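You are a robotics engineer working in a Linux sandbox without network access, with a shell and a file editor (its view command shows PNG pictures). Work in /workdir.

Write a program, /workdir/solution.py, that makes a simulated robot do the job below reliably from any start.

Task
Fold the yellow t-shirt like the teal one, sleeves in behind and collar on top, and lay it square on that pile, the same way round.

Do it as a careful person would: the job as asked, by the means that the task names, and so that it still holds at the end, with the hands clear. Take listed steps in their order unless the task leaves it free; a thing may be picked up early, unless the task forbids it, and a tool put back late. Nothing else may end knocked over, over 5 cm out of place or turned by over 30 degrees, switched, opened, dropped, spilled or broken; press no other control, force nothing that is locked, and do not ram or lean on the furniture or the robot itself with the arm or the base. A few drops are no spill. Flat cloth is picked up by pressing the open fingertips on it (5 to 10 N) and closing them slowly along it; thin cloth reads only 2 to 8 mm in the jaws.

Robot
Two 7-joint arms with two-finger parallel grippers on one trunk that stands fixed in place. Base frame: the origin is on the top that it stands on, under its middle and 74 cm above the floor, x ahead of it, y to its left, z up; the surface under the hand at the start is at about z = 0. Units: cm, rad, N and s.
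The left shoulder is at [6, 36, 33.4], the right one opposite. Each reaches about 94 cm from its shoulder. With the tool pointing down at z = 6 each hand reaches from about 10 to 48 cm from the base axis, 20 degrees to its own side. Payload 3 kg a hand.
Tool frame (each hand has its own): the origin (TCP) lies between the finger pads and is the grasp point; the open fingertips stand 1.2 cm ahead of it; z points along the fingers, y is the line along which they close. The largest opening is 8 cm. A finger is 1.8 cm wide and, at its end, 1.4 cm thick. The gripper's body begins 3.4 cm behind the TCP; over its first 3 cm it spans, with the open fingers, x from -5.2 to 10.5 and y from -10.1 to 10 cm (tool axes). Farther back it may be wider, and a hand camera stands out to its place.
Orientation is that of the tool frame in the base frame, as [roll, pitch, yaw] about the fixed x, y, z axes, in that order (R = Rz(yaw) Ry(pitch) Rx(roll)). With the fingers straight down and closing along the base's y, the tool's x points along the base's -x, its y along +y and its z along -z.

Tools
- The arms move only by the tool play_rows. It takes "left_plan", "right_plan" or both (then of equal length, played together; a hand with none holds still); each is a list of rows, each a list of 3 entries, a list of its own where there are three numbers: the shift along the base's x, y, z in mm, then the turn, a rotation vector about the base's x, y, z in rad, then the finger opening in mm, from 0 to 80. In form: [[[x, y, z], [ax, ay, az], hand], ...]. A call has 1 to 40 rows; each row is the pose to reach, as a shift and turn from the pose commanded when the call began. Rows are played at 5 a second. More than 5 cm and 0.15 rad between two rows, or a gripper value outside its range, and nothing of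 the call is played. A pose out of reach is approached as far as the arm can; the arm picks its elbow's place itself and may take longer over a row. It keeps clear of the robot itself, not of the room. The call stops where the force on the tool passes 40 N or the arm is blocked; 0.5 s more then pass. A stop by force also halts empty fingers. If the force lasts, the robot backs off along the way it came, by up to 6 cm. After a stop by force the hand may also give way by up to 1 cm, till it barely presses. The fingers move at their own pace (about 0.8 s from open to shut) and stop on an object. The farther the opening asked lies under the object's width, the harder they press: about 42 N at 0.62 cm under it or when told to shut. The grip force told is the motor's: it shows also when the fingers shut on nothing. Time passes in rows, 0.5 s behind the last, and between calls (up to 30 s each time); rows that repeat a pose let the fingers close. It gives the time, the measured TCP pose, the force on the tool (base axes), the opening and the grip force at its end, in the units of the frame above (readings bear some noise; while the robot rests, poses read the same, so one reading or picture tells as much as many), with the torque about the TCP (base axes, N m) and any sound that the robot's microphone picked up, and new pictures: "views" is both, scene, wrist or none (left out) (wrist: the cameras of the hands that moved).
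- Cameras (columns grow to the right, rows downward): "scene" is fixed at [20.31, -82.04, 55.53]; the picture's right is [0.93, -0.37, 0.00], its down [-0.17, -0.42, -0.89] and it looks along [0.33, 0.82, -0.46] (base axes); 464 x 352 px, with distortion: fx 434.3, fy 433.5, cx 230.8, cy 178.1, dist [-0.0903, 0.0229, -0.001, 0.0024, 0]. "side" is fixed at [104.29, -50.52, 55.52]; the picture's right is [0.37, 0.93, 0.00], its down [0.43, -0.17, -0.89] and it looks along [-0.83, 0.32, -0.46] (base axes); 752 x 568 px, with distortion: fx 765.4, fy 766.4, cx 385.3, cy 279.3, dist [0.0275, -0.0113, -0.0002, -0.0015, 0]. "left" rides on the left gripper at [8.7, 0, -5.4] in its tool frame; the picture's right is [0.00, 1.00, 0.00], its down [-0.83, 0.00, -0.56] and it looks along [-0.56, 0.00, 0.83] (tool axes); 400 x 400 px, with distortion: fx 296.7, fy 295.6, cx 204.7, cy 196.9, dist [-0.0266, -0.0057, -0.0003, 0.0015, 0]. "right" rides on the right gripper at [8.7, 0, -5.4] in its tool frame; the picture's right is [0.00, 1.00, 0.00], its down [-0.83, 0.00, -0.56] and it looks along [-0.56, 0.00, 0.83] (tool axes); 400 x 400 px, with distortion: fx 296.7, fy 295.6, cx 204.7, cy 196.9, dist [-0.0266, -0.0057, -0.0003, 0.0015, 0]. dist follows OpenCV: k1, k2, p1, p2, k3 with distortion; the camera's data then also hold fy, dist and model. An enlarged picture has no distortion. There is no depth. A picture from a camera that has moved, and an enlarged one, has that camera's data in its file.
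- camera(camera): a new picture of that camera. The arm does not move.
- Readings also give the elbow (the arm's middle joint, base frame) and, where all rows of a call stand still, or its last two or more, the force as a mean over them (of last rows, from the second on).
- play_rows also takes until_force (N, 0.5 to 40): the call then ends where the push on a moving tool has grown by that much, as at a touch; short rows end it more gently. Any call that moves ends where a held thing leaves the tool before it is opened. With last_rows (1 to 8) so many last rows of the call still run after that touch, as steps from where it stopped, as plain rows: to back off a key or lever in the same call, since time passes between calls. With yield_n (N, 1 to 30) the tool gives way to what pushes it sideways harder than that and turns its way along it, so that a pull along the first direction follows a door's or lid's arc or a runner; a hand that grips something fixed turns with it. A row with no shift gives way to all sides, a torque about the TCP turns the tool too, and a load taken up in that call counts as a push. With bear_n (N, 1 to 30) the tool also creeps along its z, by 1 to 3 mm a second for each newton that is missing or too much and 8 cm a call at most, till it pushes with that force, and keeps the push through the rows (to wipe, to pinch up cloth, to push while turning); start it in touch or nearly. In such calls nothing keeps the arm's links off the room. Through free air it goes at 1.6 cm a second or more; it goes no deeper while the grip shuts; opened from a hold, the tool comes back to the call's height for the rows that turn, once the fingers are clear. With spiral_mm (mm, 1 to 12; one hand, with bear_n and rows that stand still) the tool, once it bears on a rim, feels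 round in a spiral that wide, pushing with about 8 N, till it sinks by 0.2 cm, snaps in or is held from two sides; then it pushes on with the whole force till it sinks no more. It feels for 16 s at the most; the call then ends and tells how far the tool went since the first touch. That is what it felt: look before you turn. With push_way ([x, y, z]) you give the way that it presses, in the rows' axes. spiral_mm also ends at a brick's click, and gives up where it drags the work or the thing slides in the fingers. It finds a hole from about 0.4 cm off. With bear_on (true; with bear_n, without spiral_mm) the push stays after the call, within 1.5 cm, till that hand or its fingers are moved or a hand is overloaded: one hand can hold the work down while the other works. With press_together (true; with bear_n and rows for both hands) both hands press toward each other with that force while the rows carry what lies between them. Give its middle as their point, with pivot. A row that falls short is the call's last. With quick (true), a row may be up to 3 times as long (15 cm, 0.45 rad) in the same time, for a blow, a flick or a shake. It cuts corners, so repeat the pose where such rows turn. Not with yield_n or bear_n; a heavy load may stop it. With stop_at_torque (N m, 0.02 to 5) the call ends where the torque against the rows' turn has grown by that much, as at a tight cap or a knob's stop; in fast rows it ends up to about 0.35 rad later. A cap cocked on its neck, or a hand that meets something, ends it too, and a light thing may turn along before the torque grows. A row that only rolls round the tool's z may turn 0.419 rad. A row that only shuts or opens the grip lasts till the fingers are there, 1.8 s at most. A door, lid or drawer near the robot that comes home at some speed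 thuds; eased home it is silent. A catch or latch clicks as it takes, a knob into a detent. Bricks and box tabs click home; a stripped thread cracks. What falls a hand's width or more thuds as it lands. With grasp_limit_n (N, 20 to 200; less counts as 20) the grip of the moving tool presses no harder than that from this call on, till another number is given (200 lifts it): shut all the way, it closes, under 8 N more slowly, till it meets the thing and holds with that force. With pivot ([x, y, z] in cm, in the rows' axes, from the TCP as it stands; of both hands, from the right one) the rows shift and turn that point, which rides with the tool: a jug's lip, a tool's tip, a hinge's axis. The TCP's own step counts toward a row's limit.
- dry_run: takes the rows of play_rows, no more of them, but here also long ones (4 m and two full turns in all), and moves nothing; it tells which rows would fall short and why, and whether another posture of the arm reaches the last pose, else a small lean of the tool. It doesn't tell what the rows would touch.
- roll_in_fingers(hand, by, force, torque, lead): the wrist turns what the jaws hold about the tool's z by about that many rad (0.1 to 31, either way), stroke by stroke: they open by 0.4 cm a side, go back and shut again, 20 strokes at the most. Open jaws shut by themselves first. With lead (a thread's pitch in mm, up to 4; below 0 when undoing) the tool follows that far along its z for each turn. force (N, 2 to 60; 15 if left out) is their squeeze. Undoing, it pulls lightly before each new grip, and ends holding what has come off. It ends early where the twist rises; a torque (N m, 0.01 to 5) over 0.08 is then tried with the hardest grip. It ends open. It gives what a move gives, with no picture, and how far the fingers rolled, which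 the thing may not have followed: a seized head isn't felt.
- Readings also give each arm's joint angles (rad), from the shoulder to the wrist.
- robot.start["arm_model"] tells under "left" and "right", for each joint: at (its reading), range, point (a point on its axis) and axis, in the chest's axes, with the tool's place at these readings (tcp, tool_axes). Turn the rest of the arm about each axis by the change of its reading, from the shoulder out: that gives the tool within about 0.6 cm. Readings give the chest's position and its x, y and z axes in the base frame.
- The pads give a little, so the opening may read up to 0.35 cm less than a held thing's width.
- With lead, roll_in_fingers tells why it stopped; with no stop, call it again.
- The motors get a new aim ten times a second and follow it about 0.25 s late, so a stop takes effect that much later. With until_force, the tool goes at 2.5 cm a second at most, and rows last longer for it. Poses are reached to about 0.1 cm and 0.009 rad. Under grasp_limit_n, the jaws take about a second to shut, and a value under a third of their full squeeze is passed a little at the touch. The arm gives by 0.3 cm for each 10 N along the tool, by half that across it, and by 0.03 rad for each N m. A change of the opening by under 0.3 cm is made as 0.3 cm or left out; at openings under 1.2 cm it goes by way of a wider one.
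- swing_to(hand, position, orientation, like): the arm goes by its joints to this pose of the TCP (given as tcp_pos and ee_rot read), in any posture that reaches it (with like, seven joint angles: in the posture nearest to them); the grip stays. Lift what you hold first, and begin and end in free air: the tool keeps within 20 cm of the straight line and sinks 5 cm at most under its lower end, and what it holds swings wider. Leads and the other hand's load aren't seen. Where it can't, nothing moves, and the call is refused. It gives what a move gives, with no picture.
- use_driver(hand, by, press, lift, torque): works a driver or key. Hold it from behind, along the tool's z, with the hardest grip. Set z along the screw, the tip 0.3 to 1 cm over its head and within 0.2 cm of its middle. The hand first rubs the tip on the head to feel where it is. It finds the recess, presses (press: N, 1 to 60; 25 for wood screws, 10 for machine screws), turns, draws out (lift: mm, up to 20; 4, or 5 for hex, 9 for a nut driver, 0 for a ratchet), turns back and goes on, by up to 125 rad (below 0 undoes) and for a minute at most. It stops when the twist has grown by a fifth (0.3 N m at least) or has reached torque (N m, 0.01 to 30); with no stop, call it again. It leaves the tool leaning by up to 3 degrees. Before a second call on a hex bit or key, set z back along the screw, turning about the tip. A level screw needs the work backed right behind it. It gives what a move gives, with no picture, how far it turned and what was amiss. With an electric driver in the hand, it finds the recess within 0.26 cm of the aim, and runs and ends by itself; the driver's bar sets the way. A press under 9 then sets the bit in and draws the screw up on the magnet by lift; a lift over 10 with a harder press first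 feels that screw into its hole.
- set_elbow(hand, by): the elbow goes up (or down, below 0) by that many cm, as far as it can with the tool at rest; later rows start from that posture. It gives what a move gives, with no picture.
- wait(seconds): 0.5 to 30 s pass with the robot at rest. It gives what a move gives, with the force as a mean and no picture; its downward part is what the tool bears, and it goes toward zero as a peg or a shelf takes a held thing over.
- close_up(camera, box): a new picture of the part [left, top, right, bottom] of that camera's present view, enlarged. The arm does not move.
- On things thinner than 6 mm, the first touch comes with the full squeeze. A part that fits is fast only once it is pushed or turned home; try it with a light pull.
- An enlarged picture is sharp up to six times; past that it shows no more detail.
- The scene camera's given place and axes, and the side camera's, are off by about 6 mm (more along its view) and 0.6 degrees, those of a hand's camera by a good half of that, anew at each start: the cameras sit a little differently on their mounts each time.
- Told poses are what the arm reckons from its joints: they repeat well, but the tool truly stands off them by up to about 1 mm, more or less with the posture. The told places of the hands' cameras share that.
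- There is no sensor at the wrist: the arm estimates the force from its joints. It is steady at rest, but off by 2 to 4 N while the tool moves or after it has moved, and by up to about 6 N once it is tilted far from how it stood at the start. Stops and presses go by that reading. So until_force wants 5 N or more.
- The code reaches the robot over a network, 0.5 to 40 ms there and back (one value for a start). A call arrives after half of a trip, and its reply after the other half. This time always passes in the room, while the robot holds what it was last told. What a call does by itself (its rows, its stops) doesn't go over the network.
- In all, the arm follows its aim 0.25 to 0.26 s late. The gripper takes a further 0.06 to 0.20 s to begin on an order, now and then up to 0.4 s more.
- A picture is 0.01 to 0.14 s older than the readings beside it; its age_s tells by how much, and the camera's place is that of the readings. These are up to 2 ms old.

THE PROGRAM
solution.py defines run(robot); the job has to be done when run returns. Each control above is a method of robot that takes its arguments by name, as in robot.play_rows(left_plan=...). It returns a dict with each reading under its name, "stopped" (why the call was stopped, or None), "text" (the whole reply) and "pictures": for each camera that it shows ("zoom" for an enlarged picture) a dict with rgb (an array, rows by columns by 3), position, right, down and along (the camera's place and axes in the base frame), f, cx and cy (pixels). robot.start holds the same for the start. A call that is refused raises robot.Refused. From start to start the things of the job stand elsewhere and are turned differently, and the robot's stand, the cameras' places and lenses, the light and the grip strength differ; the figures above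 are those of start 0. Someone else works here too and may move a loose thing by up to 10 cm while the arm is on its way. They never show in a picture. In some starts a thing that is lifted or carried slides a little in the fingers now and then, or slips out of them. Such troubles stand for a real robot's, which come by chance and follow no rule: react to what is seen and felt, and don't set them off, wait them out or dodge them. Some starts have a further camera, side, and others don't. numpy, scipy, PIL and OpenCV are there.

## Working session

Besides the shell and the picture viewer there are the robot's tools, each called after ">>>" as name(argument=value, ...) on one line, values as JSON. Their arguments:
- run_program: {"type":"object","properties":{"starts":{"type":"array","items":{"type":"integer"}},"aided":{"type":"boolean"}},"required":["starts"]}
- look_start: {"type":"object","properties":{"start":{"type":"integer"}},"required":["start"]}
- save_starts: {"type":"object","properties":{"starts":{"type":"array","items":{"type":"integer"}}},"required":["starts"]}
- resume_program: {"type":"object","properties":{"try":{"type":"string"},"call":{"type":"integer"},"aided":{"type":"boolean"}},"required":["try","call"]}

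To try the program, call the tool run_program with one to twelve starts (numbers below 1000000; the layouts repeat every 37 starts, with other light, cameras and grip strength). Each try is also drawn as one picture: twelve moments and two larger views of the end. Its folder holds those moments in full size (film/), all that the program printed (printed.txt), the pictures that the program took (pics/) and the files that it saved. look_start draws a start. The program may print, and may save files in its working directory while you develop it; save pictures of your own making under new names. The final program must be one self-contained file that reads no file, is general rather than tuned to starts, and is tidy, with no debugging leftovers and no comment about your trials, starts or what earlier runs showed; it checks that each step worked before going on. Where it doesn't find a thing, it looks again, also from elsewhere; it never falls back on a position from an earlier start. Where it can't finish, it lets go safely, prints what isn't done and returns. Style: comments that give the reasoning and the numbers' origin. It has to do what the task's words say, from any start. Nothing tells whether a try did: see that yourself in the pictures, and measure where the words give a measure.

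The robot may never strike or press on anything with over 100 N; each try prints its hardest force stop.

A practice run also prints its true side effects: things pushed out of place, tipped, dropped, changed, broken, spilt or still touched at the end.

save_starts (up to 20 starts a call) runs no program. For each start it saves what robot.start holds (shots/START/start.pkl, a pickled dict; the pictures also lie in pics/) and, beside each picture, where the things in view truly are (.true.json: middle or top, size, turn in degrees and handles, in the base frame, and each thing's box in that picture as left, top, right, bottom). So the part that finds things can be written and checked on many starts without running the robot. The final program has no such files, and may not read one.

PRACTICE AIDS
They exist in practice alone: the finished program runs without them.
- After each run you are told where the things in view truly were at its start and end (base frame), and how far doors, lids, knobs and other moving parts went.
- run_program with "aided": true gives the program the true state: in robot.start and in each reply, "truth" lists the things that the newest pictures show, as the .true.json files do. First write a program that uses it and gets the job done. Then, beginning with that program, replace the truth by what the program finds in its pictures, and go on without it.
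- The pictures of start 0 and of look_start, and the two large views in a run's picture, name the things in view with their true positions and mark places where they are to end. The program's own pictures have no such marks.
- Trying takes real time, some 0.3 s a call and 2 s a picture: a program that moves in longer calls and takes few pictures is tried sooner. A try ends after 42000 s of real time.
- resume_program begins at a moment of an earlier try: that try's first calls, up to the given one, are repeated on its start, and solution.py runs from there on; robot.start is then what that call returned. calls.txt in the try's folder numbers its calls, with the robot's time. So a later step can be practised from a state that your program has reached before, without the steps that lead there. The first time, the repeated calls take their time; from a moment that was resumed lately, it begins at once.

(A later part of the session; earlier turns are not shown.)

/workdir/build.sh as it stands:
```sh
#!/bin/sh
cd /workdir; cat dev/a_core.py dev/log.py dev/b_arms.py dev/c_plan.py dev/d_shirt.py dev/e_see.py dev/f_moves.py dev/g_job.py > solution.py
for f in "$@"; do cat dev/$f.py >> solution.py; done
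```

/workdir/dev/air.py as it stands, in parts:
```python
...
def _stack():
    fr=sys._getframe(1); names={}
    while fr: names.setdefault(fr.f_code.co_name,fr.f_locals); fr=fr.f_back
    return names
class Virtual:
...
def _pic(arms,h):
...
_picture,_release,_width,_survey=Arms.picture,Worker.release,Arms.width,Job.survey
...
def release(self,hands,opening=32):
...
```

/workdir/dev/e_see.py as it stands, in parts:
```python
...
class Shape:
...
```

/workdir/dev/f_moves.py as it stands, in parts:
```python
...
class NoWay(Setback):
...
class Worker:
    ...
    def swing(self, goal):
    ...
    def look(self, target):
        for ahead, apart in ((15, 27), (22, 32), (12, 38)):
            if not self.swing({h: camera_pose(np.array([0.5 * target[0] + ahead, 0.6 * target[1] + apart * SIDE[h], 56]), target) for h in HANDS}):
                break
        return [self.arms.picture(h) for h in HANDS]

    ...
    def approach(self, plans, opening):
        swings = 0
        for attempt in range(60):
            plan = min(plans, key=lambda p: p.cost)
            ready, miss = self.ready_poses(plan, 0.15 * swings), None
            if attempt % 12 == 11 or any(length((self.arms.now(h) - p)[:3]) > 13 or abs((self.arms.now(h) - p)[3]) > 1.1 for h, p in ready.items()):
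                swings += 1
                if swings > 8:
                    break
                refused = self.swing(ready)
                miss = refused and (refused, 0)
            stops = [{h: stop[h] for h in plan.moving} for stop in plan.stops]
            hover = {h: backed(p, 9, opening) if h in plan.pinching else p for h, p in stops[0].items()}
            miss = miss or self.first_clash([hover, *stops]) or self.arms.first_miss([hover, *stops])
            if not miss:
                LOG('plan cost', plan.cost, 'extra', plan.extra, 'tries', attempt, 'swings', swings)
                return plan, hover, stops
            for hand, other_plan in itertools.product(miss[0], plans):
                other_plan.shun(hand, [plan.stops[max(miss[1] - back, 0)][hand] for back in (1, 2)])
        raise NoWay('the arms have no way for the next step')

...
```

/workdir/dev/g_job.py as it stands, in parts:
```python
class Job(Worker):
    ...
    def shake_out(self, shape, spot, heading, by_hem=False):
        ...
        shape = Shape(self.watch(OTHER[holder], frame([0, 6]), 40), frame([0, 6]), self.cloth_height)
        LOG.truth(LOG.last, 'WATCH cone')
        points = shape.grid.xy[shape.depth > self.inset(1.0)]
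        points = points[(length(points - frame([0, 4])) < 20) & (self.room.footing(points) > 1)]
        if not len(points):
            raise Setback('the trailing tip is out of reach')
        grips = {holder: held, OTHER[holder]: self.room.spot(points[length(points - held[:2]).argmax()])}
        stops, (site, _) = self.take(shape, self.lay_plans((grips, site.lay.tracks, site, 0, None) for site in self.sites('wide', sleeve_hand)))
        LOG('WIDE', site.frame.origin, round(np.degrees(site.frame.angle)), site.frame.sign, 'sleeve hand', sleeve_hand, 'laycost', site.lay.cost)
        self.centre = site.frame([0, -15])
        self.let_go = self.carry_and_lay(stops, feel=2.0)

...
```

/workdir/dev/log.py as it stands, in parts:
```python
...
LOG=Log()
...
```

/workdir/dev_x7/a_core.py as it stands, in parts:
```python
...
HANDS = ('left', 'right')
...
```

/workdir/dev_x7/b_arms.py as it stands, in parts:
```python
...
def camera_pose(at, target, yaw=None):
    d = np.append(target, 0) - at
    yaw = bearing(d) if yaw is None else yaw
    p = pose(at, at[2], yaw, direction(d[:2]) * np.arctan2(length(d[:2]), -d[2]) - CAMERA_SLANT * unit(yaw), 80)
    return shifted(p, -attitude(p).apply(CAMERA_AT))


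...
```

```bash
cd /workdir && cat > dev/dry.py <<'EOF'


# ---- practice only: swings and dry runs alone (after air) ----
def survey(self):
    if Virtual.poly is not None: return Shape(self.look(self.centre),self.centre,0.5)
    shape=_survey(self); Virtual.job=self; Virtual.poly=shape.outline
    return shape
def take(self,shape,plans,opening=30,thickness=0):
    if not plans: raise NoWay('no place')
    names=list(_stack()); LOG('TAKE',names[1:4])
    plan,hover,stops=self.approach(plans,opening)
    if 'shake_out' in names and not self.holding: self.holding|=set(plan.pinching); self.swing(stops[-1])
    return stops[1:],plan.note
def _release(self,hands,opening=32): self.holding=set()
Job.survey=survey; Worker.take=take; Worker.move=lambda *a,**k:None
Worker.carry_and_lay=lambda self,*a,**k:(self.release(HANDS),[])[1]
Worker.look=lambda self,target:[_fake(self,target)]
def _fake(self,target):
    class A:
        def now(s,h): return camera_pose(np.array([*target,70.0]),target+[0.01,0])
    LOG.last={}
    return _pic(A(),'left')
_run=run
def run(robot):
    global STARTS
    STARTS=[-1,-2,-3]+list(range(37)); _run(robot)
EOF
./build.sh x9 air dry && OMP_NUM_THREADS=1 python tmp/mock.py 4 && grep -vE "^m[0-9]" tmp/mock/x_start4/log.txt | cut -c1-150 | tail -32
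```

```text
4 sim 46 cpu 23.7
TAKE ['lay_on_side', 'open_out', 'run']
plan cost 1.28 extra 1.22 tries 0 swings 1
SIDE berth [32.0, -14.0] 140 -1 drag 14 rough False last True
LOOK side PICS 
area 1135 print 0.0
half-laid flaw 0.09 worst 0.19 near [9.2, 9.1, 9.2, 9.3, 9.1, 9.3, 9.2, 9.3, 9.2, 9.2, 9.2, 9.2] bottom [-43.0, -42.9, -43.0, -42.9, -43.0, -43.0, -43
TAKE ['fold', 'fold_far_side', 'run']
plan cost 0.0 extra 0.0 tries 0 swings 1
LOOK strip PICS 
area 763 print 0.0
strip collar 0.09 [-0.22, -0.34] -0.0 edges [[9.2, 9.1, 9.1, 9.2, 9.0, 9.0, 9.1, 9.0, 9.1, 9.0, 9.1, 9.1], [9.2, 9.2, 9.1, 9.1, 9.2, 9.1, 9.0, 9.1, 9.
TAKE ['fold', 'fold_in_half', 'run']
plan cost 0.34 extra 0.0 tries 0 swings 1
LOOK packet PICS 
area 374 print 0.0
packet size [18.13, 21.99] right [8.6, 8.8, 8.8, 8.9, 9.0, 9.0, 9.0] left [-8.6, -8.6, -8.9, -8.9, -9.0, -8.8, -8.9] fold [-10.2, -10.4, -10.8, -11.0,
WATCH pile PICS 
pile 0.07 (array([ 26.1, -46.6]), np.float64(46.1))
TAKE ['transfer', 'run', 'go']
plan cost 3.04 extra 1.86 tries 0 swings 1
TRANSFER 9
LOOK landed PICS 
area 367 print 0.0
packet size [18.46, 21.68] right [8.4, 8.6, 8.6, 8.9, 8.9, 9.3, 9.0] left [-8.4, -8.6, -8.7, -8.8, -8.8, -9.1, -8.9] fold [-10.4, -10.4, -10.6, -10.8,
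LANDED off [-0.03, 8.87] turn -0.11
TAKE ['square_up', 'run', 'go']
plan cost 0.36 extra 0.0 tries 0 swings 1
SLIDE 1 -1.0
LOOK landed PICS 
area 367 print 0.0
packet size [18.05, 21.97] right [8.5, 8.5, 8.6, 8.8, 8.9, 8.9, 9.0] left [-8.5, -8.6, -8.7, -8.9, -8.8, -8.9, -9.1] fold [-10.2, -10.4, -10.8, -11.0,
LANDED off [-0.01, -0.29] turn 0.12
```

>>> run_program(starts=[3,0,35,15,11,30,21,1,5,8,2,34], aided=true)

```text
start 3: the program ran to its end; ended at 91 s after 33 calls; force stops 0; side effects: none; picture: runs/018_start3/film.png
truly, at the start (base frame, cm): yellow t-shirt middle [49.6, -27.9, 2.8], its own corners (two of the hem, then the upper outer ends) [[44.3, -31.7, 0.2], [52.9, -34.9, 0.2], [57.0, -34.2, 0.1], [40.4, -26.2, 0.1]], the middle of its top edge [57.4, -21.3, 0.2], 21% lying open; folded teal t-shirt middle [33.9, -52.0, 3.1], turned -48.0 degrees; folded white t-shirt middle [33.8, -52.1, 1.0], turned -51.0 degrees
truly, at the end (base frame, cm): yellow t-shirt middle [49.6, -27.9, 2.8], its own corners (two of the hem, then the upper outer ends) [[44.3, -31.7, 0.2], [52.9, -34.9, 0.2], [57.0, -34.2, 0.1], [40.4, -26.2, 0.1]], the middle of its top edge [57.4, -21.3, 0.2], 21% lying open; folded teal t-shirt middle [33.9, -52.0, 3.1], turned -48.0 degrees; folded white t-shirt middle [33.8, -52.1, 1.0], turned -51.0 degrees

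start 0: the program ran to its end; ended at 96 s after 35 calls; force stops 0; side effects: none; picture: runs/018_start0/film.png
truly, at the start (base frame, cm): yellow t-shirt middle [46.7, -24.5, 2.8], its own corners (two of the hem, then the upper outer ends) [[40.4, -26.3, 0.2], [47.5, -32.2, 0.2], [51.5, -32.9, 0.1], [38.7, -19.8, 0.1]], the middle of its top edge [56.3, -21.0, 0.2], 21% lying open; folded teal t-shirt middle [27.4, -47.6, 3.1], turned -47.0 degrees; folded white t-shirt middle [27.2, -47.6, 1.0], turned -50.0 degrees
truly, at the end (base frame, cm): yellow t-shirt middle [46.7, -24.5, 2.8], its own corners (two of the hem, then the upper outer ends) [[40.4, -26.3, 0.2], [47.5, -32.2, 0.2], [51.5, -32.9, 0.1], [38.7, -19.8, 0.1]], the middle of its top edge [56.3, -21.0, 0.2], 21% lying open; folded teal t-shirt middle [27.4, -47.6, 3.1], turned -47.0 degrees; folded white t-shirt middle [27.2, -47.6, 1.0], turned -50.0 degrees

start 35: the program ran to its end; ended at 91 s after 41 calls; force stops 0; side effects: none; picture: runs/018_start35/film.png
truly, at the start (base frame, cm): yellow t-shirt middle [38.8, -27.5, 2.8], its own corners (two of the hem, then the upper outer ends) [[32.6, -29.7, 0.2], [40.0, -35.1, 0.2], [44.1, -35.5, 0.1], [30.4, -23.4, 0.1]], the middle of its top edge [48.1, -23.3, 0.2], 20% lying open; folded teal t-shirt middle [22.8, -51.0, 3.1], turned -43.0 degrees; folded white t-shirt middle [22.4, -50.8, 1.0], turned -45.0 degrees
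truly, at the end (base frame, cm): yellow t-shirt middle [38.8, -27.5, 2.8], its own corners (two of the hem, then the upper outer ends) [[32.6, -29.7, 0.2], [40.0, -35.1, 0.2], [44.1, -35.5, 0.1], [30.4, -23.4, 0.1]], the middle of its top edge [48.1, -23.3, 0.2], 20% lying open; folded teal t-shirt middle [22.8, -51.0, 3.1], turned -43.0 degrees; folded white t-shirt middle [22.4, -50.8, 1.0], turned -45.0 degrees

start 15: the program ran to its end; ended at 92 s after 41 calls; force stops 0; side effects: none; picture: runs/018_start15/film.png
truly, at the start (base frame, cm): yellow t-shirt middle [46.6, -35.2, 2.8], its own corners (two of the hem, then the upper outer ends) [[40.7, -38.2, 0.2], [48.8, -42.6, 0.2], [52.8, -42.6, 0.1], [37.8, -32.2, 0.1]], the middle of its top edge [55.3, -30.0, 0.2], 20% lying open; folded teal t-shirt middle [31.2, -57.4, 3.1], turned -37.0 degrees; folded white t-shirt middle [30.7, -56.8, 1.0], turned -40.0 degrees
truly, at the end (base frame, cm): yellow t-shirt middle [46.6, -35.2, 2.8], its own corners (two of the hem, then the upper outer ends) [[40.7, -38.2, 0.2], [48.8, -42.6, 0.2], [52.8, -42.6, 0.1], [37.8, -32.2, 0.1]], the middle of its top edge [55.3, -30.0, 0.2], 20% lying open; folded teal t-shirt middle [31.2, -57.4, 3.1], turned -37.0 degrees; folded white t-shirt middle [30.7, -56.8, 1.0], turned -40.0 degrees

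start 11: the program ran to its end; ended at 83 s after 33 calls; force stops 0; side effects: none; picture: runs/018_start11/film.png
truly, at the start (base frame, cm): yellow t-shirt middle [43.7, -23.0, 2.8], its own corners (two of the hem, then the upper outer ends) [[37.8, -25.9, 0.2], [45.8, -30.4, 0.2], [49.9, -30.4, 0.1], [34.9, -19.8, 0.1]], the middle of its top edge [52.4, -17.8, 0.2], 21% lying open; folded teal t-shirt middle [25.7, -44.3, 3.1], turned -46.0 degrees; folded white t-shirt middle [25.4, -44.3, 1.0], turned -48.0 degrees
truly, at the end (base frame, cm): yellow t-shirt middle [43.7, -23.0, 2.8], its own corners (two of the hem, then the upper outer ends) [[37.8, -25.9, 0.2], [45.8, -30.4, 0.2], [49.9, -30.4, 0.1], [34.9, -19.8, 0.1]], the middle of its top edge [52.4, -17.8, 0.2], 21% lying open; folded teal t-shirt middle [25.7, -44.3, 3.1], turned -46.0 degrees; folded white t-shirt middle [25.4, -44.3, 1.0], turned -48.0 degrees

start 30: the program ran to its end; ended at 94 s after 35 calls; force stops 0; side effects: none; picture: runs/018_start30/film.png
truly, at the start (base frame, cm): yellow t-shirt middle [39.8, -28.3, 2.8], its own corners (two of the hem, then the upper outer ends) [[35.6, -33.3, 0.2], [44.8, -34.3, 0.2], [48.5, -32.6, 0.1], [30.5, -29.0, 0.1]], the middle of its top edge [45.7, -20.0, 0.2], 21% lying open; folded teal t-shirt middle [24.3, -51.0, 3.1], turned -47.0 degrees; folded white t-shirt middle [24.1, -51.0, 1.0], turned -50.0 degrees
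truly, at the end (base frame, cm): yellow t-shirt middle [39.8, -28.3, 2.8], its own corners (two of the hem, then the upper outer ends) [[35.6, -33.3, 0.2], [44.8, -34.3, 0.2], [48.5, -32.6, 0.1], [30.5, -29.0, 0.1]], the middle of its top edge [45.7, -20.0, 0.2], 21% lying open; folded teal t-shirt middle [24.3, -51.0, 3.1], turned -47.0 degrees; folded white t-shirt middle [24.1, -51.0, 1.0], turned -50.0 degrees

start 21: the program ran to its end; ended at 104 s after 30 calls; force stops 0; side effects: none; picture: runs/018_start21/film.png
truly, at the start (base frame, cm): yellow t-shirt middle [21.5, 14.1, 2.8], its own corners (two of the hem, then the upper outer ends) [[28.0, 13.6, 0.2], [23.4, 21.6, 0.2], [19.9, 23.6, 0.1], [27.4, 6.9, 0.1]], the middle of its top edge [11.3, 14.1, 0.2], 21% lying open; folded teal t-shirt middle [48.4, 26.8, 3.1], turned 94.0 degrees; folded white t-shirt middle [48.4, 26.2, 1.0], turned 92.0 degrees
truly, at the end (base frame, cm): yellow t-shirt middle [21.5, 14.1, 2.8], its own corners (two of the hem, then the upper outer ends) [[28.0, 13.6, 0.2], [23.4, 21.6, 0.2], [19.9, 23.6, 0.1], [27.4, 6.9, 0.1]], the middle of its top edge [11.3, 14.1, 0.2], 21% lying open; folded teal t-shirt middle [48.4, 26.8, 3.1], turned 94.0 degrees; folded white t-shirt middle [48.4, 26.2, 1.0], turned 92.0 degrees

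start 1: the program ran to its end; ended at 86 s after 47 calls; force stops 0; side effects: none; picture: runs/018_start1/film.png
truly, at the start (base frame, cm): yellow t-shirt middle [27.6, 32.4, 2.8], its own corners (two of the hem, then the upper outer ends) [[31.4, 27.1, 0.2], [34.7, 35.6, 0.2], [34.1, 39.6, 0.1], [25.8, 23.3, 0.1]], the middle of its top edge [21.2, 40.4, 0.2], 21% lying open; folded teal t-shirt middle [50.1, 17.4, 3.1], turned 53.0 degrees; folded white t-shirt middle [49.6, 16.8, 1.0], turned 50.0 degrees
truly, at the end (base frame, cm): yellow t-shirt middle [27.6, 32.4, 2.8], its own corners (two of the hem, then the upper outer ends) [[31.4, 27.1, 0.2], [34.7, 35.6, 0.2], [34.1, 39.6, 0.1], [25.8, 23.3, 0.1]], the middle of its top edge [21.2, 40.4, 0.2], 21% lying open; folded teal t-shirt middle [50.1, 17.4, 3.1], turned 53.0 degrees; folded white t-shirt middle [49.6, 16.8, 1.0], turned 50.0 degrees

start 5: the program ran to its end; ended at 105 s after 54 calls; force stops 0; side effects: none; picture: runs/018_start5/film.png
truly, at the start (base frame, cm): yellow t-shirt middle [32.6, 47.5, 2.8], its own corners (two of the hem, then the upper outer ends) [[35.8, 41.8, 0.2], [39.9, 50.0, 0.2], [39.6, 54.1, 0.1], [30.0, 38.5, 0.1]], the middle of its top edge [26.9, 55.9, 0.2], 20% lying open; folded teal t-shirt middle [57.5, 30.2, 3.1], turned 50.0 degrees; folded white t-shirt middle [57.1, 29.8, 1.0], turned 47.0 degrees
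truly, at the end (base frame, cm): yellow t-shirt middle [32.6, 47.5, 2.8], its own corners (two of the hem, then the upper outer ends) [[35.8, 41.8, 0.2], [39.9, 50.0, 0.2], [39.6, 54.1, 0.1], [30.0, 38.5, 0.1]], the middle of its top edge [26.9, 55.9, 0.2], 20% lying open; folded teal t-shirt middle [57.5, 30.2, 3.1], turned 50.0 degrees; folded white t-shirt middle [57.1, 29.8, 1.0], turned 47.0 degrees

start 8: the program ran to its end; ended at 87 s after 41 calls; force stops 0; side effects: none; picture: runs/018_start8/film.png
truly, at the start (base frame, cm): yellow t-shirt middle [28.3, 37.1, 2.8], its own corners (two of the hem, then the upper outer ends) [[33.0, 32.5, 0.2], [34.7, 41.6, 0.2], [33.3, 45.4, 0.1], [28.2, 27.8, 0.1]], the middle of its top edge [20.5, 43.8, 0.2], 20% lying open; folded teal t-shirt middle [46.7, 14.3, 3.1], turned 51.0 degrees; folded white t-shirt middle [46.2, 13.8, 1.0], turned 48.0 degrees
truly, at the end (base frame, cm): yellow t-shirt middle [28.3, 37.1, 2.8], its own corners (two of the hem, then the upper outer ends) [[33.0, 32.5, 0.2], [34.7, 41.6, 0.2], [33.3, 45.4, 0.1], [28.2, 27.8, 0.1]], the middle of its top edge [20.5, 43.8, 0.2], 20% lying open; folded teal t-shirt middle [46.7, 14.3, 3.1], turned 51.0 degrees; folded white t-shirt middle [46.2, 13.8, 1.0], turned 48.0 degrees

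start 2: the program ran to its end; ended at 208 s after 118 calls; force stops 0; side effects: none; picture: runs/018_start2/film.png
truly, at the start (base frame, cm): yellow t-shirt middle [25.2, 30.7, 2.8], its own corners (two of the hem, then the upper outer ends) [[27.8, 24.7, 0.2], [32.8, 32.3, 0.2], [33.0, 36.4, 0.1], [21.6, 22.2, 0.1]], the middle of its top edge [20.6, 39.8, 0.2], 21% lying open; folded teal t-shirt middle [43.6, 10.8, 3.1], turned 43.0 degrees; folded white t-shirt middle [43.6, 10.7, 1.0], turned 40.0 degrees
truly, at the end (base frame, cm): yellow t-shirt middle [25.2, 30.7, 2.8], its own corners (two of the hem, then the upper outer ends) [[27.8, 24.7, 0.2], [32.8, 32.3, 0.2], [33.0, 36.4, 0.1], [21.6, 22.2, 0.1]], the middle of its top edge [20.6, 39.8, 0.2], 21% lying open; folded teal t-shirt middle [43.6, 10.8, 3.1], turned 43.0 degrees; folded white t-shirt middle [43.6, 10.7, 1.0], turned 40.0 degrees

start 34: the program ran to its end; ended at 280 s after 284 calls; force stops 0; side effects: none; picture: runs/018_start34/film.png
truly, at the start (base frame, cm): yellow t-shirt middle [26.8, 39.0, 2.8], its own corners (two of the hem, then the upper outer ends) [[27.7, 32.5, 0.2], [34.5, 38.7, 0.2], [35.8, 42.6, 0.1], [21.0, 31.7, 0.1]], the middle of its top edge [24.7, 49.0, 0.2], 20% lying open; folded teal t-shirt middle [44.2, 18.1, 3.1], turned 49.0 degrees; folded white t-shirt middle [43.7, 17.8, 1.0], turned 46.0 degrees
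truly, at the end (base frame, cm): yellow t-shirt middle [26.8, 39.0, 2.8], its own corners (two of the hem, then the upper outer ends) [[27.7, 32.5, 0.2], [34.5, 38.7, 0.2], [35.8, 42.6, 0.1], [21.0, 31.7, 0.1]], the middle of its top edge [24.7, 49.0, 0.2], 20% lying open; folded teal t-shirt middle [44.2, 18.1, 3.1], turned 49.0 degrees; folded white t-shirt middle [43.7, 17.8, 1.0], turned 46.0 degrees
```

```bash
cd /workdir && for n in 3 0 35 15 11 30 21 1 5 8 2 34; do echo "== $n"; grep -E "^(FAILED|SETBACK|WIDE|END LAY|SIDE|TRANSFER|SLIDE|NoWay|plan cost|TAKE|  File|[A-Za-z]*Error)" runs/018_start$n/log.txt | grep -v "no place" | sed -E "s/plan cost/pc/; s/extra [0-9.]+ //; s/tries /t/; s/ swings /s/; s/TAKE \['([a-z_]*)', '([a-z_]*)'.*/<\1:\2>/; s/sleeve hand //; s/laycost.*//; s/rough False //; s/<(shake_out|lay_on_side|lay_by_end|square_up|transfer)[^>]*>//; s/the arms have no way for the next step/NOWAY/" | tr '\n' ' ' | cut -c1-800; echo; done
```

```text
== 3
 pc 0.06 t0s1  pc 0.19 t0s1 WIDE [30.64, -25.3] 240 -1 right   pc 0.53 t0s1 END LAY hem [42.27, -17.0] 150 drag 11 flips True  pc 1.19 t1s1 SIDE berth [42.0, -6.0] 140 1 drag 4 last True <fold:fold_far_side> pc 0.05 t0s0 <fold:fold_in_half> pc 0.02 t0s1  pc 2.02 t0s1 TRANSFER 9  pc 0.06 t0s1 SLIDE 1 -1.0 

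== 0
 pc 0.05 t0s1  pc 0.15 t0s1 WIDE [29.3, -25.99] 230 -1 right   pc 0.47 t0s1 END LAY hem [40.27, -17.0] 150 drag 11 flips True  pc 2.69 t1s1 SIDE berth [42.0, -6.0] 140 1 drag 4 last False  pc 1.21 t0s0 SIDE berth [42.0, -6.0] 140 1 drag 4 last True <fold:fold_far_side> pc 0.05 t0s0 <fold:fold_in_half> pc 0.02 t0s1  pc 2.93 t1s1 TRANSFER 13  pc 0.28 t0s1 SLIDE 1 -1.0 

== 35
 pc 0.06 t0s1  pc 0.19 t0s1 WIDE [29.86, -28.44] 220 -1 right   pc 1.15 t0s1 END LAY shoulders [28.27, -9.0] 150 drag 11 flips True  pc 1.99 t3s2 SIDE berth [34.0, -18.0] 150 -1 drag 14 last True <fold:fold_far_side> pc 0.0 t0s0 <fold:fold_in_half> pc 0.31 t0s1  pc 4.26 t3s2 TRANSFER 15  pc 0.34 t0s1 SLIDE 1 -1.0 

== 15
 pc 0.08 t0s1  pc 0.21 t0s1 WIDE [31.3, -29.99] 230 -1 right   pc 0.66 t0s1 END LAY hem [40.47, -20.71] 140 drag 11 flips True  pc 2.15 t9s1 SIDE berth [38.0, -10.0] 130 1 drag 4 last True <fold:fold_far_side> pc 0.35 t0s0 <fold:fold_in_half> pc 0.04 t0s1  pc 3.33 t0s1 TRANSFER 15  pc 0.01 t0s1 SLIDE 1 -1.0 

== 11
 pc 0.07 t0s1  pc 0.19 t0s1 WIDE [30.64, -25.3] 240 -1 right   pc 0.84 t0s1 END LAY shoulders [30.12, -7.32] 160 drag 11 flips True  pc 1.41 t2s1 SIDE berth [40.0, -6.0] 140 1 drag 4 last True <fold:fold_far_side> pc 0.14 t0s0 <fold:fold_in_half> pc 0.02 t0s1  pc 2.96 t0s1 TRANSFER 13  pc 0.41 t0s1 SLIDE 1 -1.0 

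== 30
 pc 0.07 t0s1  pc 0.22 t0s1 WIDE [31.3, -29.99] 230 -1 right   pc 0.61 t0s1 END LAY hem [40.47, -20.71] 140 drag 11 flips True  pc 3.33 t1s1 SIDE berth [40.0, -10.0] 130 1 drag 4 last False  pc 1.77 t0s0 SIDE berth [40.0, -10.0] 130 1 drag 4 last True <fold:fold_far_side> pc 0.31 t0s0 <fold:fold_in_half> pc 0.08 t0s1  pc 3.74 t1s1 TRANSFER 17  pc 0.27 t0s1 SLIDE 1 -1.0 

== 21
 pc 0.29 t0s1  pc 0.11 t0s1 WIDE [29.86, -32.44] 220 -1 right   pc 0.47 t0s1 END LAY hem [35.32, -12.12] 110 drag 11 flips True  pc 1.33 t0s1 SIDE berth [38.0, -10.0] 100 -1 drag 14 last True <fold:fold_far_side> pc 0.0 t0s1 <fold:fold_in_half> pc 0.38 t0s1  pc 0.45 t0s1 TRANSFER 0 

== 1
 pc 0.66 t0s1  pc 1.08 t0s1 WIDE [22.86, 28.57] 160 1 left   pc 1.92 t0s1 END LAY shoulders [25.0, 5.73] 120 drag 11 flips True  pc 3.5 t1s1 SIDE berth [26.0, 6.0] 130 -1 drag 9 last True <fold:fold_far_side> pc 0.23 t0s0 <fold:fold_in_half> pc 0.37 t0s1  pc 6.18 t43s4 TRANSFER 0 

== 5
 pc 0.49 t0s1  pc 1.07 t0s1 WIDE [24.86, 16.57] 160 1 left   pc 2.1 t15s5 END LAY shoulders [28.27, 9.0] 210 drag 11 flips True  pc 3.8 t0s1 SIDE berth [28.0, 14.0] 220 1 drag 14 last True <fold:fold_far_side> pc 0.11 t0s1 <fold:fold_in_half> pc 0.59 t0s1  pc 1.13 t0s1 TRANSFER 0 

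== 8
 pc 0.63 t0s1  pc 1.06 t0s1 WIDE [24.37, 28.64] 150 1 left   pc 2.94 t0s1 END LAY shoulders [25.32, 5.88] 110 drag 11 flips False  pc 5.62 t1s1 SIDE berth [26.0, 4.0] 130 -1 drag 14 last True <fold:fold_far_side> pc 0.24 t0s0 <fold:fold_in_half> pc 0.63 t0s1  pc 3.26 t20s2 TRANSFER 0 

== 2
 pc 0.74 t0s1  pc 1.74 t0s1 WIDE [23.62, 20.16] 160 -1 right   pc 3.23 t0s1 END LAY shoulders [23.32, 5.88] 110 drag 11 flips False  pc 6.24 t0s1 SIDE berth [22.0, 4.0] 100 -1 drag 14 last True <fold:fold_far_side> pc 0.11 t0s0 <fold:fold_in_half> pc 1.25 t5s2  SETBACK NOWAY  pc 2.93 t12s6 TRANSFER 0 

== 34
 pc 0.69 t0s1  pc 1.17 t0s1 WIDE [22.37, 32.64] 150 1 left   pc 7.76 t21s2 END LAY shoulders [25.32, 5.88] 110 drag 11 flips False  NoWay lay_on_side NOWAY   pc 0.58 t0s1  pc 1.15 t0s1 WIDE [22.37, 32.64] 150 1 left   pc 7.76 t21s2 END LAY shoulders [25.32, 5.88] 110 drag 11 flips False  NoWay lay_on_side NOWAY   pc 0.58 t0s1  pc 1.15 t0s1 WIDE [22.37, 32.64] 150 1 left   pc 7.76 t21s2 END LAY shoulders [25.32, 5.88] 110 drag 11 flips False  NoWay lay_on_side NOWAY   pc 0.58 t0s1  pc 1.15 t0s1 WIDE [22.37, 32.64] 150 1 left  
```

```bash
cd /workdir && for n in 3 1 34; do grep -o "real=[0-9]*" runs/018_start$n/log.txt | tail -1; done; f(){ grep -vE "^(m[0-9]+ |half-laid|strip|packet|area|LOOK|WATCH|sites|tops|   flat)" runs/018_start$1/log.txt | sed -E "s/\['//; s/; short by.*//" | cut -c1-150; }; echo == 1; f 1 | sed -n '/TAKE.*transfer/,$p' | awk '{k=$1$2$3$4; c[k]++; if(c[k]<4) print}' | head -24; echo == 34; f 34 | awk '{k=$1$2$3$4; c[k]++; if(c[k]<4) print}' | head -50
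```

```text
real=298
real=300
real=925
== 1
TAKE transfer', 'run', '<module>']
   dry left stop 3 of 10 [21.3, 10.4, 17.9, -0.4, 0.0, 0.1] the arm would meet the other arm
   dry left stop 0 of 10 [18.0, 0.3, 10.2, 0.7, 0.2, 0.2] ["the arm would meet the robot's body
   dry left stop 3 of 10 [21.3, 10.4, 17.9, -0.4, 0.0, 0.1] the arm would meet the other arm
   clash ('left', 'right') stop 4
   clash ('left', 'right') stop 4
   dry left stop 0 of 10 [18.0, 0.3, 10.2, 0.7, 0.2, 0.2] ["the arm would meet the robot's body
   clash ('left', 'right') stop 4
   dry left stop 0 of 10 [18.0, 0.3, 10.2, 0.7, 0.2, 0.2] ["the arm would meet the robot's body
plan cost 6.18 extra 0.12 tries 43 swings 4
TRANSFER 0
LANDED off [0.08, -0.32] turn -0.29
== 34
variant False 11 0.8 2.6
SURVEY PICS 004
SURVEY TRUTH [[27.7, 32.5, 0.2], [34.5, 38.7, 0.2], [35.8, 42.6, 0.1], [21.0, 31.7, 0.1]] neck [24.7, 49.0, 0.2] open 0.2 top 7.3 corners [[37.6, 42.1
room [68.0, 34.0, 21.0, 35.0] [44.19, 18.32] 140
NoWay lay_on_side no place
NoWay lay_by_hem no place
NoWay lay_by_shoulders no place
CONE [35.25, 44.25] by hem False
TAKE shake_out', 'open_out', 'run']
plan cost 0.69 extra 0.52 tries 0 swings 1
TAKE shake_out', 'open_out', 'run']
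plan cost 1.17 extra 1.09 tries 0 swings 1
WIDE [22.37, 32.64] 150 1 sleeve hand left laycost 0.0
NoWay lay_on_side no place
NoWay lay_by_hem no place
  shoulders [array([11.]), array([-11.])] up True
TAKE lay_by_end', 'lay_by_shoulders', 'open_out']
   clash left'] stop 9
   clash left'] stop 9
   clash left'] stop 9
plan cost 7.76 extra 6.27 tries 21 swings 2
END LAY shoulders [25.32, 5.88] 110 drag 11 flips False
  side -1.0 chord 37.66 inside 1.08 up True
  side 1.0 chord 37.68 inside 1.29 up True
TAKE lay_on_side', 'open_out', 'run']
   dry right stop 0 of 10 [22.0, -13.6, 9.9, 1.9, 0.0, -0.4] ["the arm would meet the robot's body
   dry right stop 0 of 10 [23.0, -13.6, 16.5, 1.9, 0.1, -0.4] ["the arm would meet the robot's body
   dry right stop 0 of 10 [22.0, -13.6, 9.9, 1.9, 0.0, -0.4] ["the arm would meet the robot's body
   dry left stop 8 of 10 [8.4, 16.8, 6.5, -0.9, -0.1, 0.5] ["the arm would meet the robot's body
   dry left stop 8 of 10 [8.4, 16.8, 6.5, -0.9, -0.1, 0.5] ["the arm would meet the robot's body
   dry left stop 8 of 10 [8.4, 16.8, 6.5, -0.9, -0.1, 0.5] ["the arm would meet the robot's body
   dry left stop 2 of 10 [10.9, 19.1, 13.0, -0.7, -0.2, 0.5] joint 4 at its end (1 is at the shoulder)
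   dry left stop 0 of 10 [12.9, 14.2, 10.5, -1.1, -0.2, 0.5] the arm would meet the other arm
   dry left stop 9 of 10 [7.4, 12.2, 4.6, -0.2, -0.0, 0.4] ["the arm would meet the robot's body
   swing refused left [11.8, 15.5, 16.0, -1.7, 0.1, 0.5] it found no way there; nothing moved
   dry left stop 9 of 10 [7.4, 12.2, 4.6, -0.2, -0.0, 0.4] ["the arm would meet the robot's body
   dry left stop 0 of 10 [12.9, 14.0, 11.4, -1.2, -0.2, 0.5] the arm would meet the other arm
   dry left stop 2 of 10 [10.5, 18.6, 9.2, -0.7, -0.3, 0.4] joint 4 at its end (1 is at the shoulder)
   dry left stop 2 of 10 [10.3, 18.5, 9.2, -0.7, -0.3, 0.4] joint 4 at its end (1 is at the shoulder)
   dry left stop 0 of 10 [12.9, 14.0, 11.4, -1.2, -0.2, 0.5] the arm would meet the other arm
   swing refused left [11.8, 15.5, 16.0, -1.7, 0.1, 0.5] it found no way there; nothing moved
   dry left stop 9 of 10 [8.5, 17.2, 4.6, -1.4, -0.1, 0.5] ["the arm would meet the robot's body
NoWay lay_on_side the arms have no way for the next step
NoWay lay_by_hem no place
  shoulders [array([11.]), array([-11.])] up True
NoWay lay_by_shoulders no place
CONE [0.32, 6.72] by hem False
TAKE shake_out', 'open_out', 'run']
   dry right stop 1 of 6 [3.2, 7.7, 5.3, 0.3, -0.5, -0.2] ["the arm would meet the robot's body
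   dry right stop 1 of 6 [3.2, 7.7, 5.3, 0.3, -0.5, -0.2] ["the arm would meet the robot's body
```

```bash
cd /workdir; ls; cat build.sh; wc -l dev/*
```

```text
build.sh
dev
dev_x5
dev_x6
dev_x7
pics
runs
shots
solution.py
start0
tmp
#!/bin/sh
cd /workdir; cat dev/a_core.py dev/log.py dev/b_arms.py dev/c_plan.py dev/d_shirt.py dev/e_see.py dev/f_moves.py dev/g_job.py > solution.py
for f in "$@"; do cat dev/$f.py >> solution.py; done
   118 dev/a_core.py
    71 dev/air.py
   127 dev/b_arms.py
    46 dev/base0.py
   154 dev/c_plan.py
   175 dev/d_shirt.py
    26 dev/dry.py
   195 dev/e_see.py
   156 dev/f_moves.py
   315 dev/g_job.py
    27 dev/log.py
    62 dev/x2.py
    27 dev/x3.py
   209 dev/x4.py
   189 dev/x5.py
   334 dev/x6.py
    18 dev/x7.py
    40 dev/x7a.py
    43 dev/x8.py
    20 dev/x9.py
  2352 total
```

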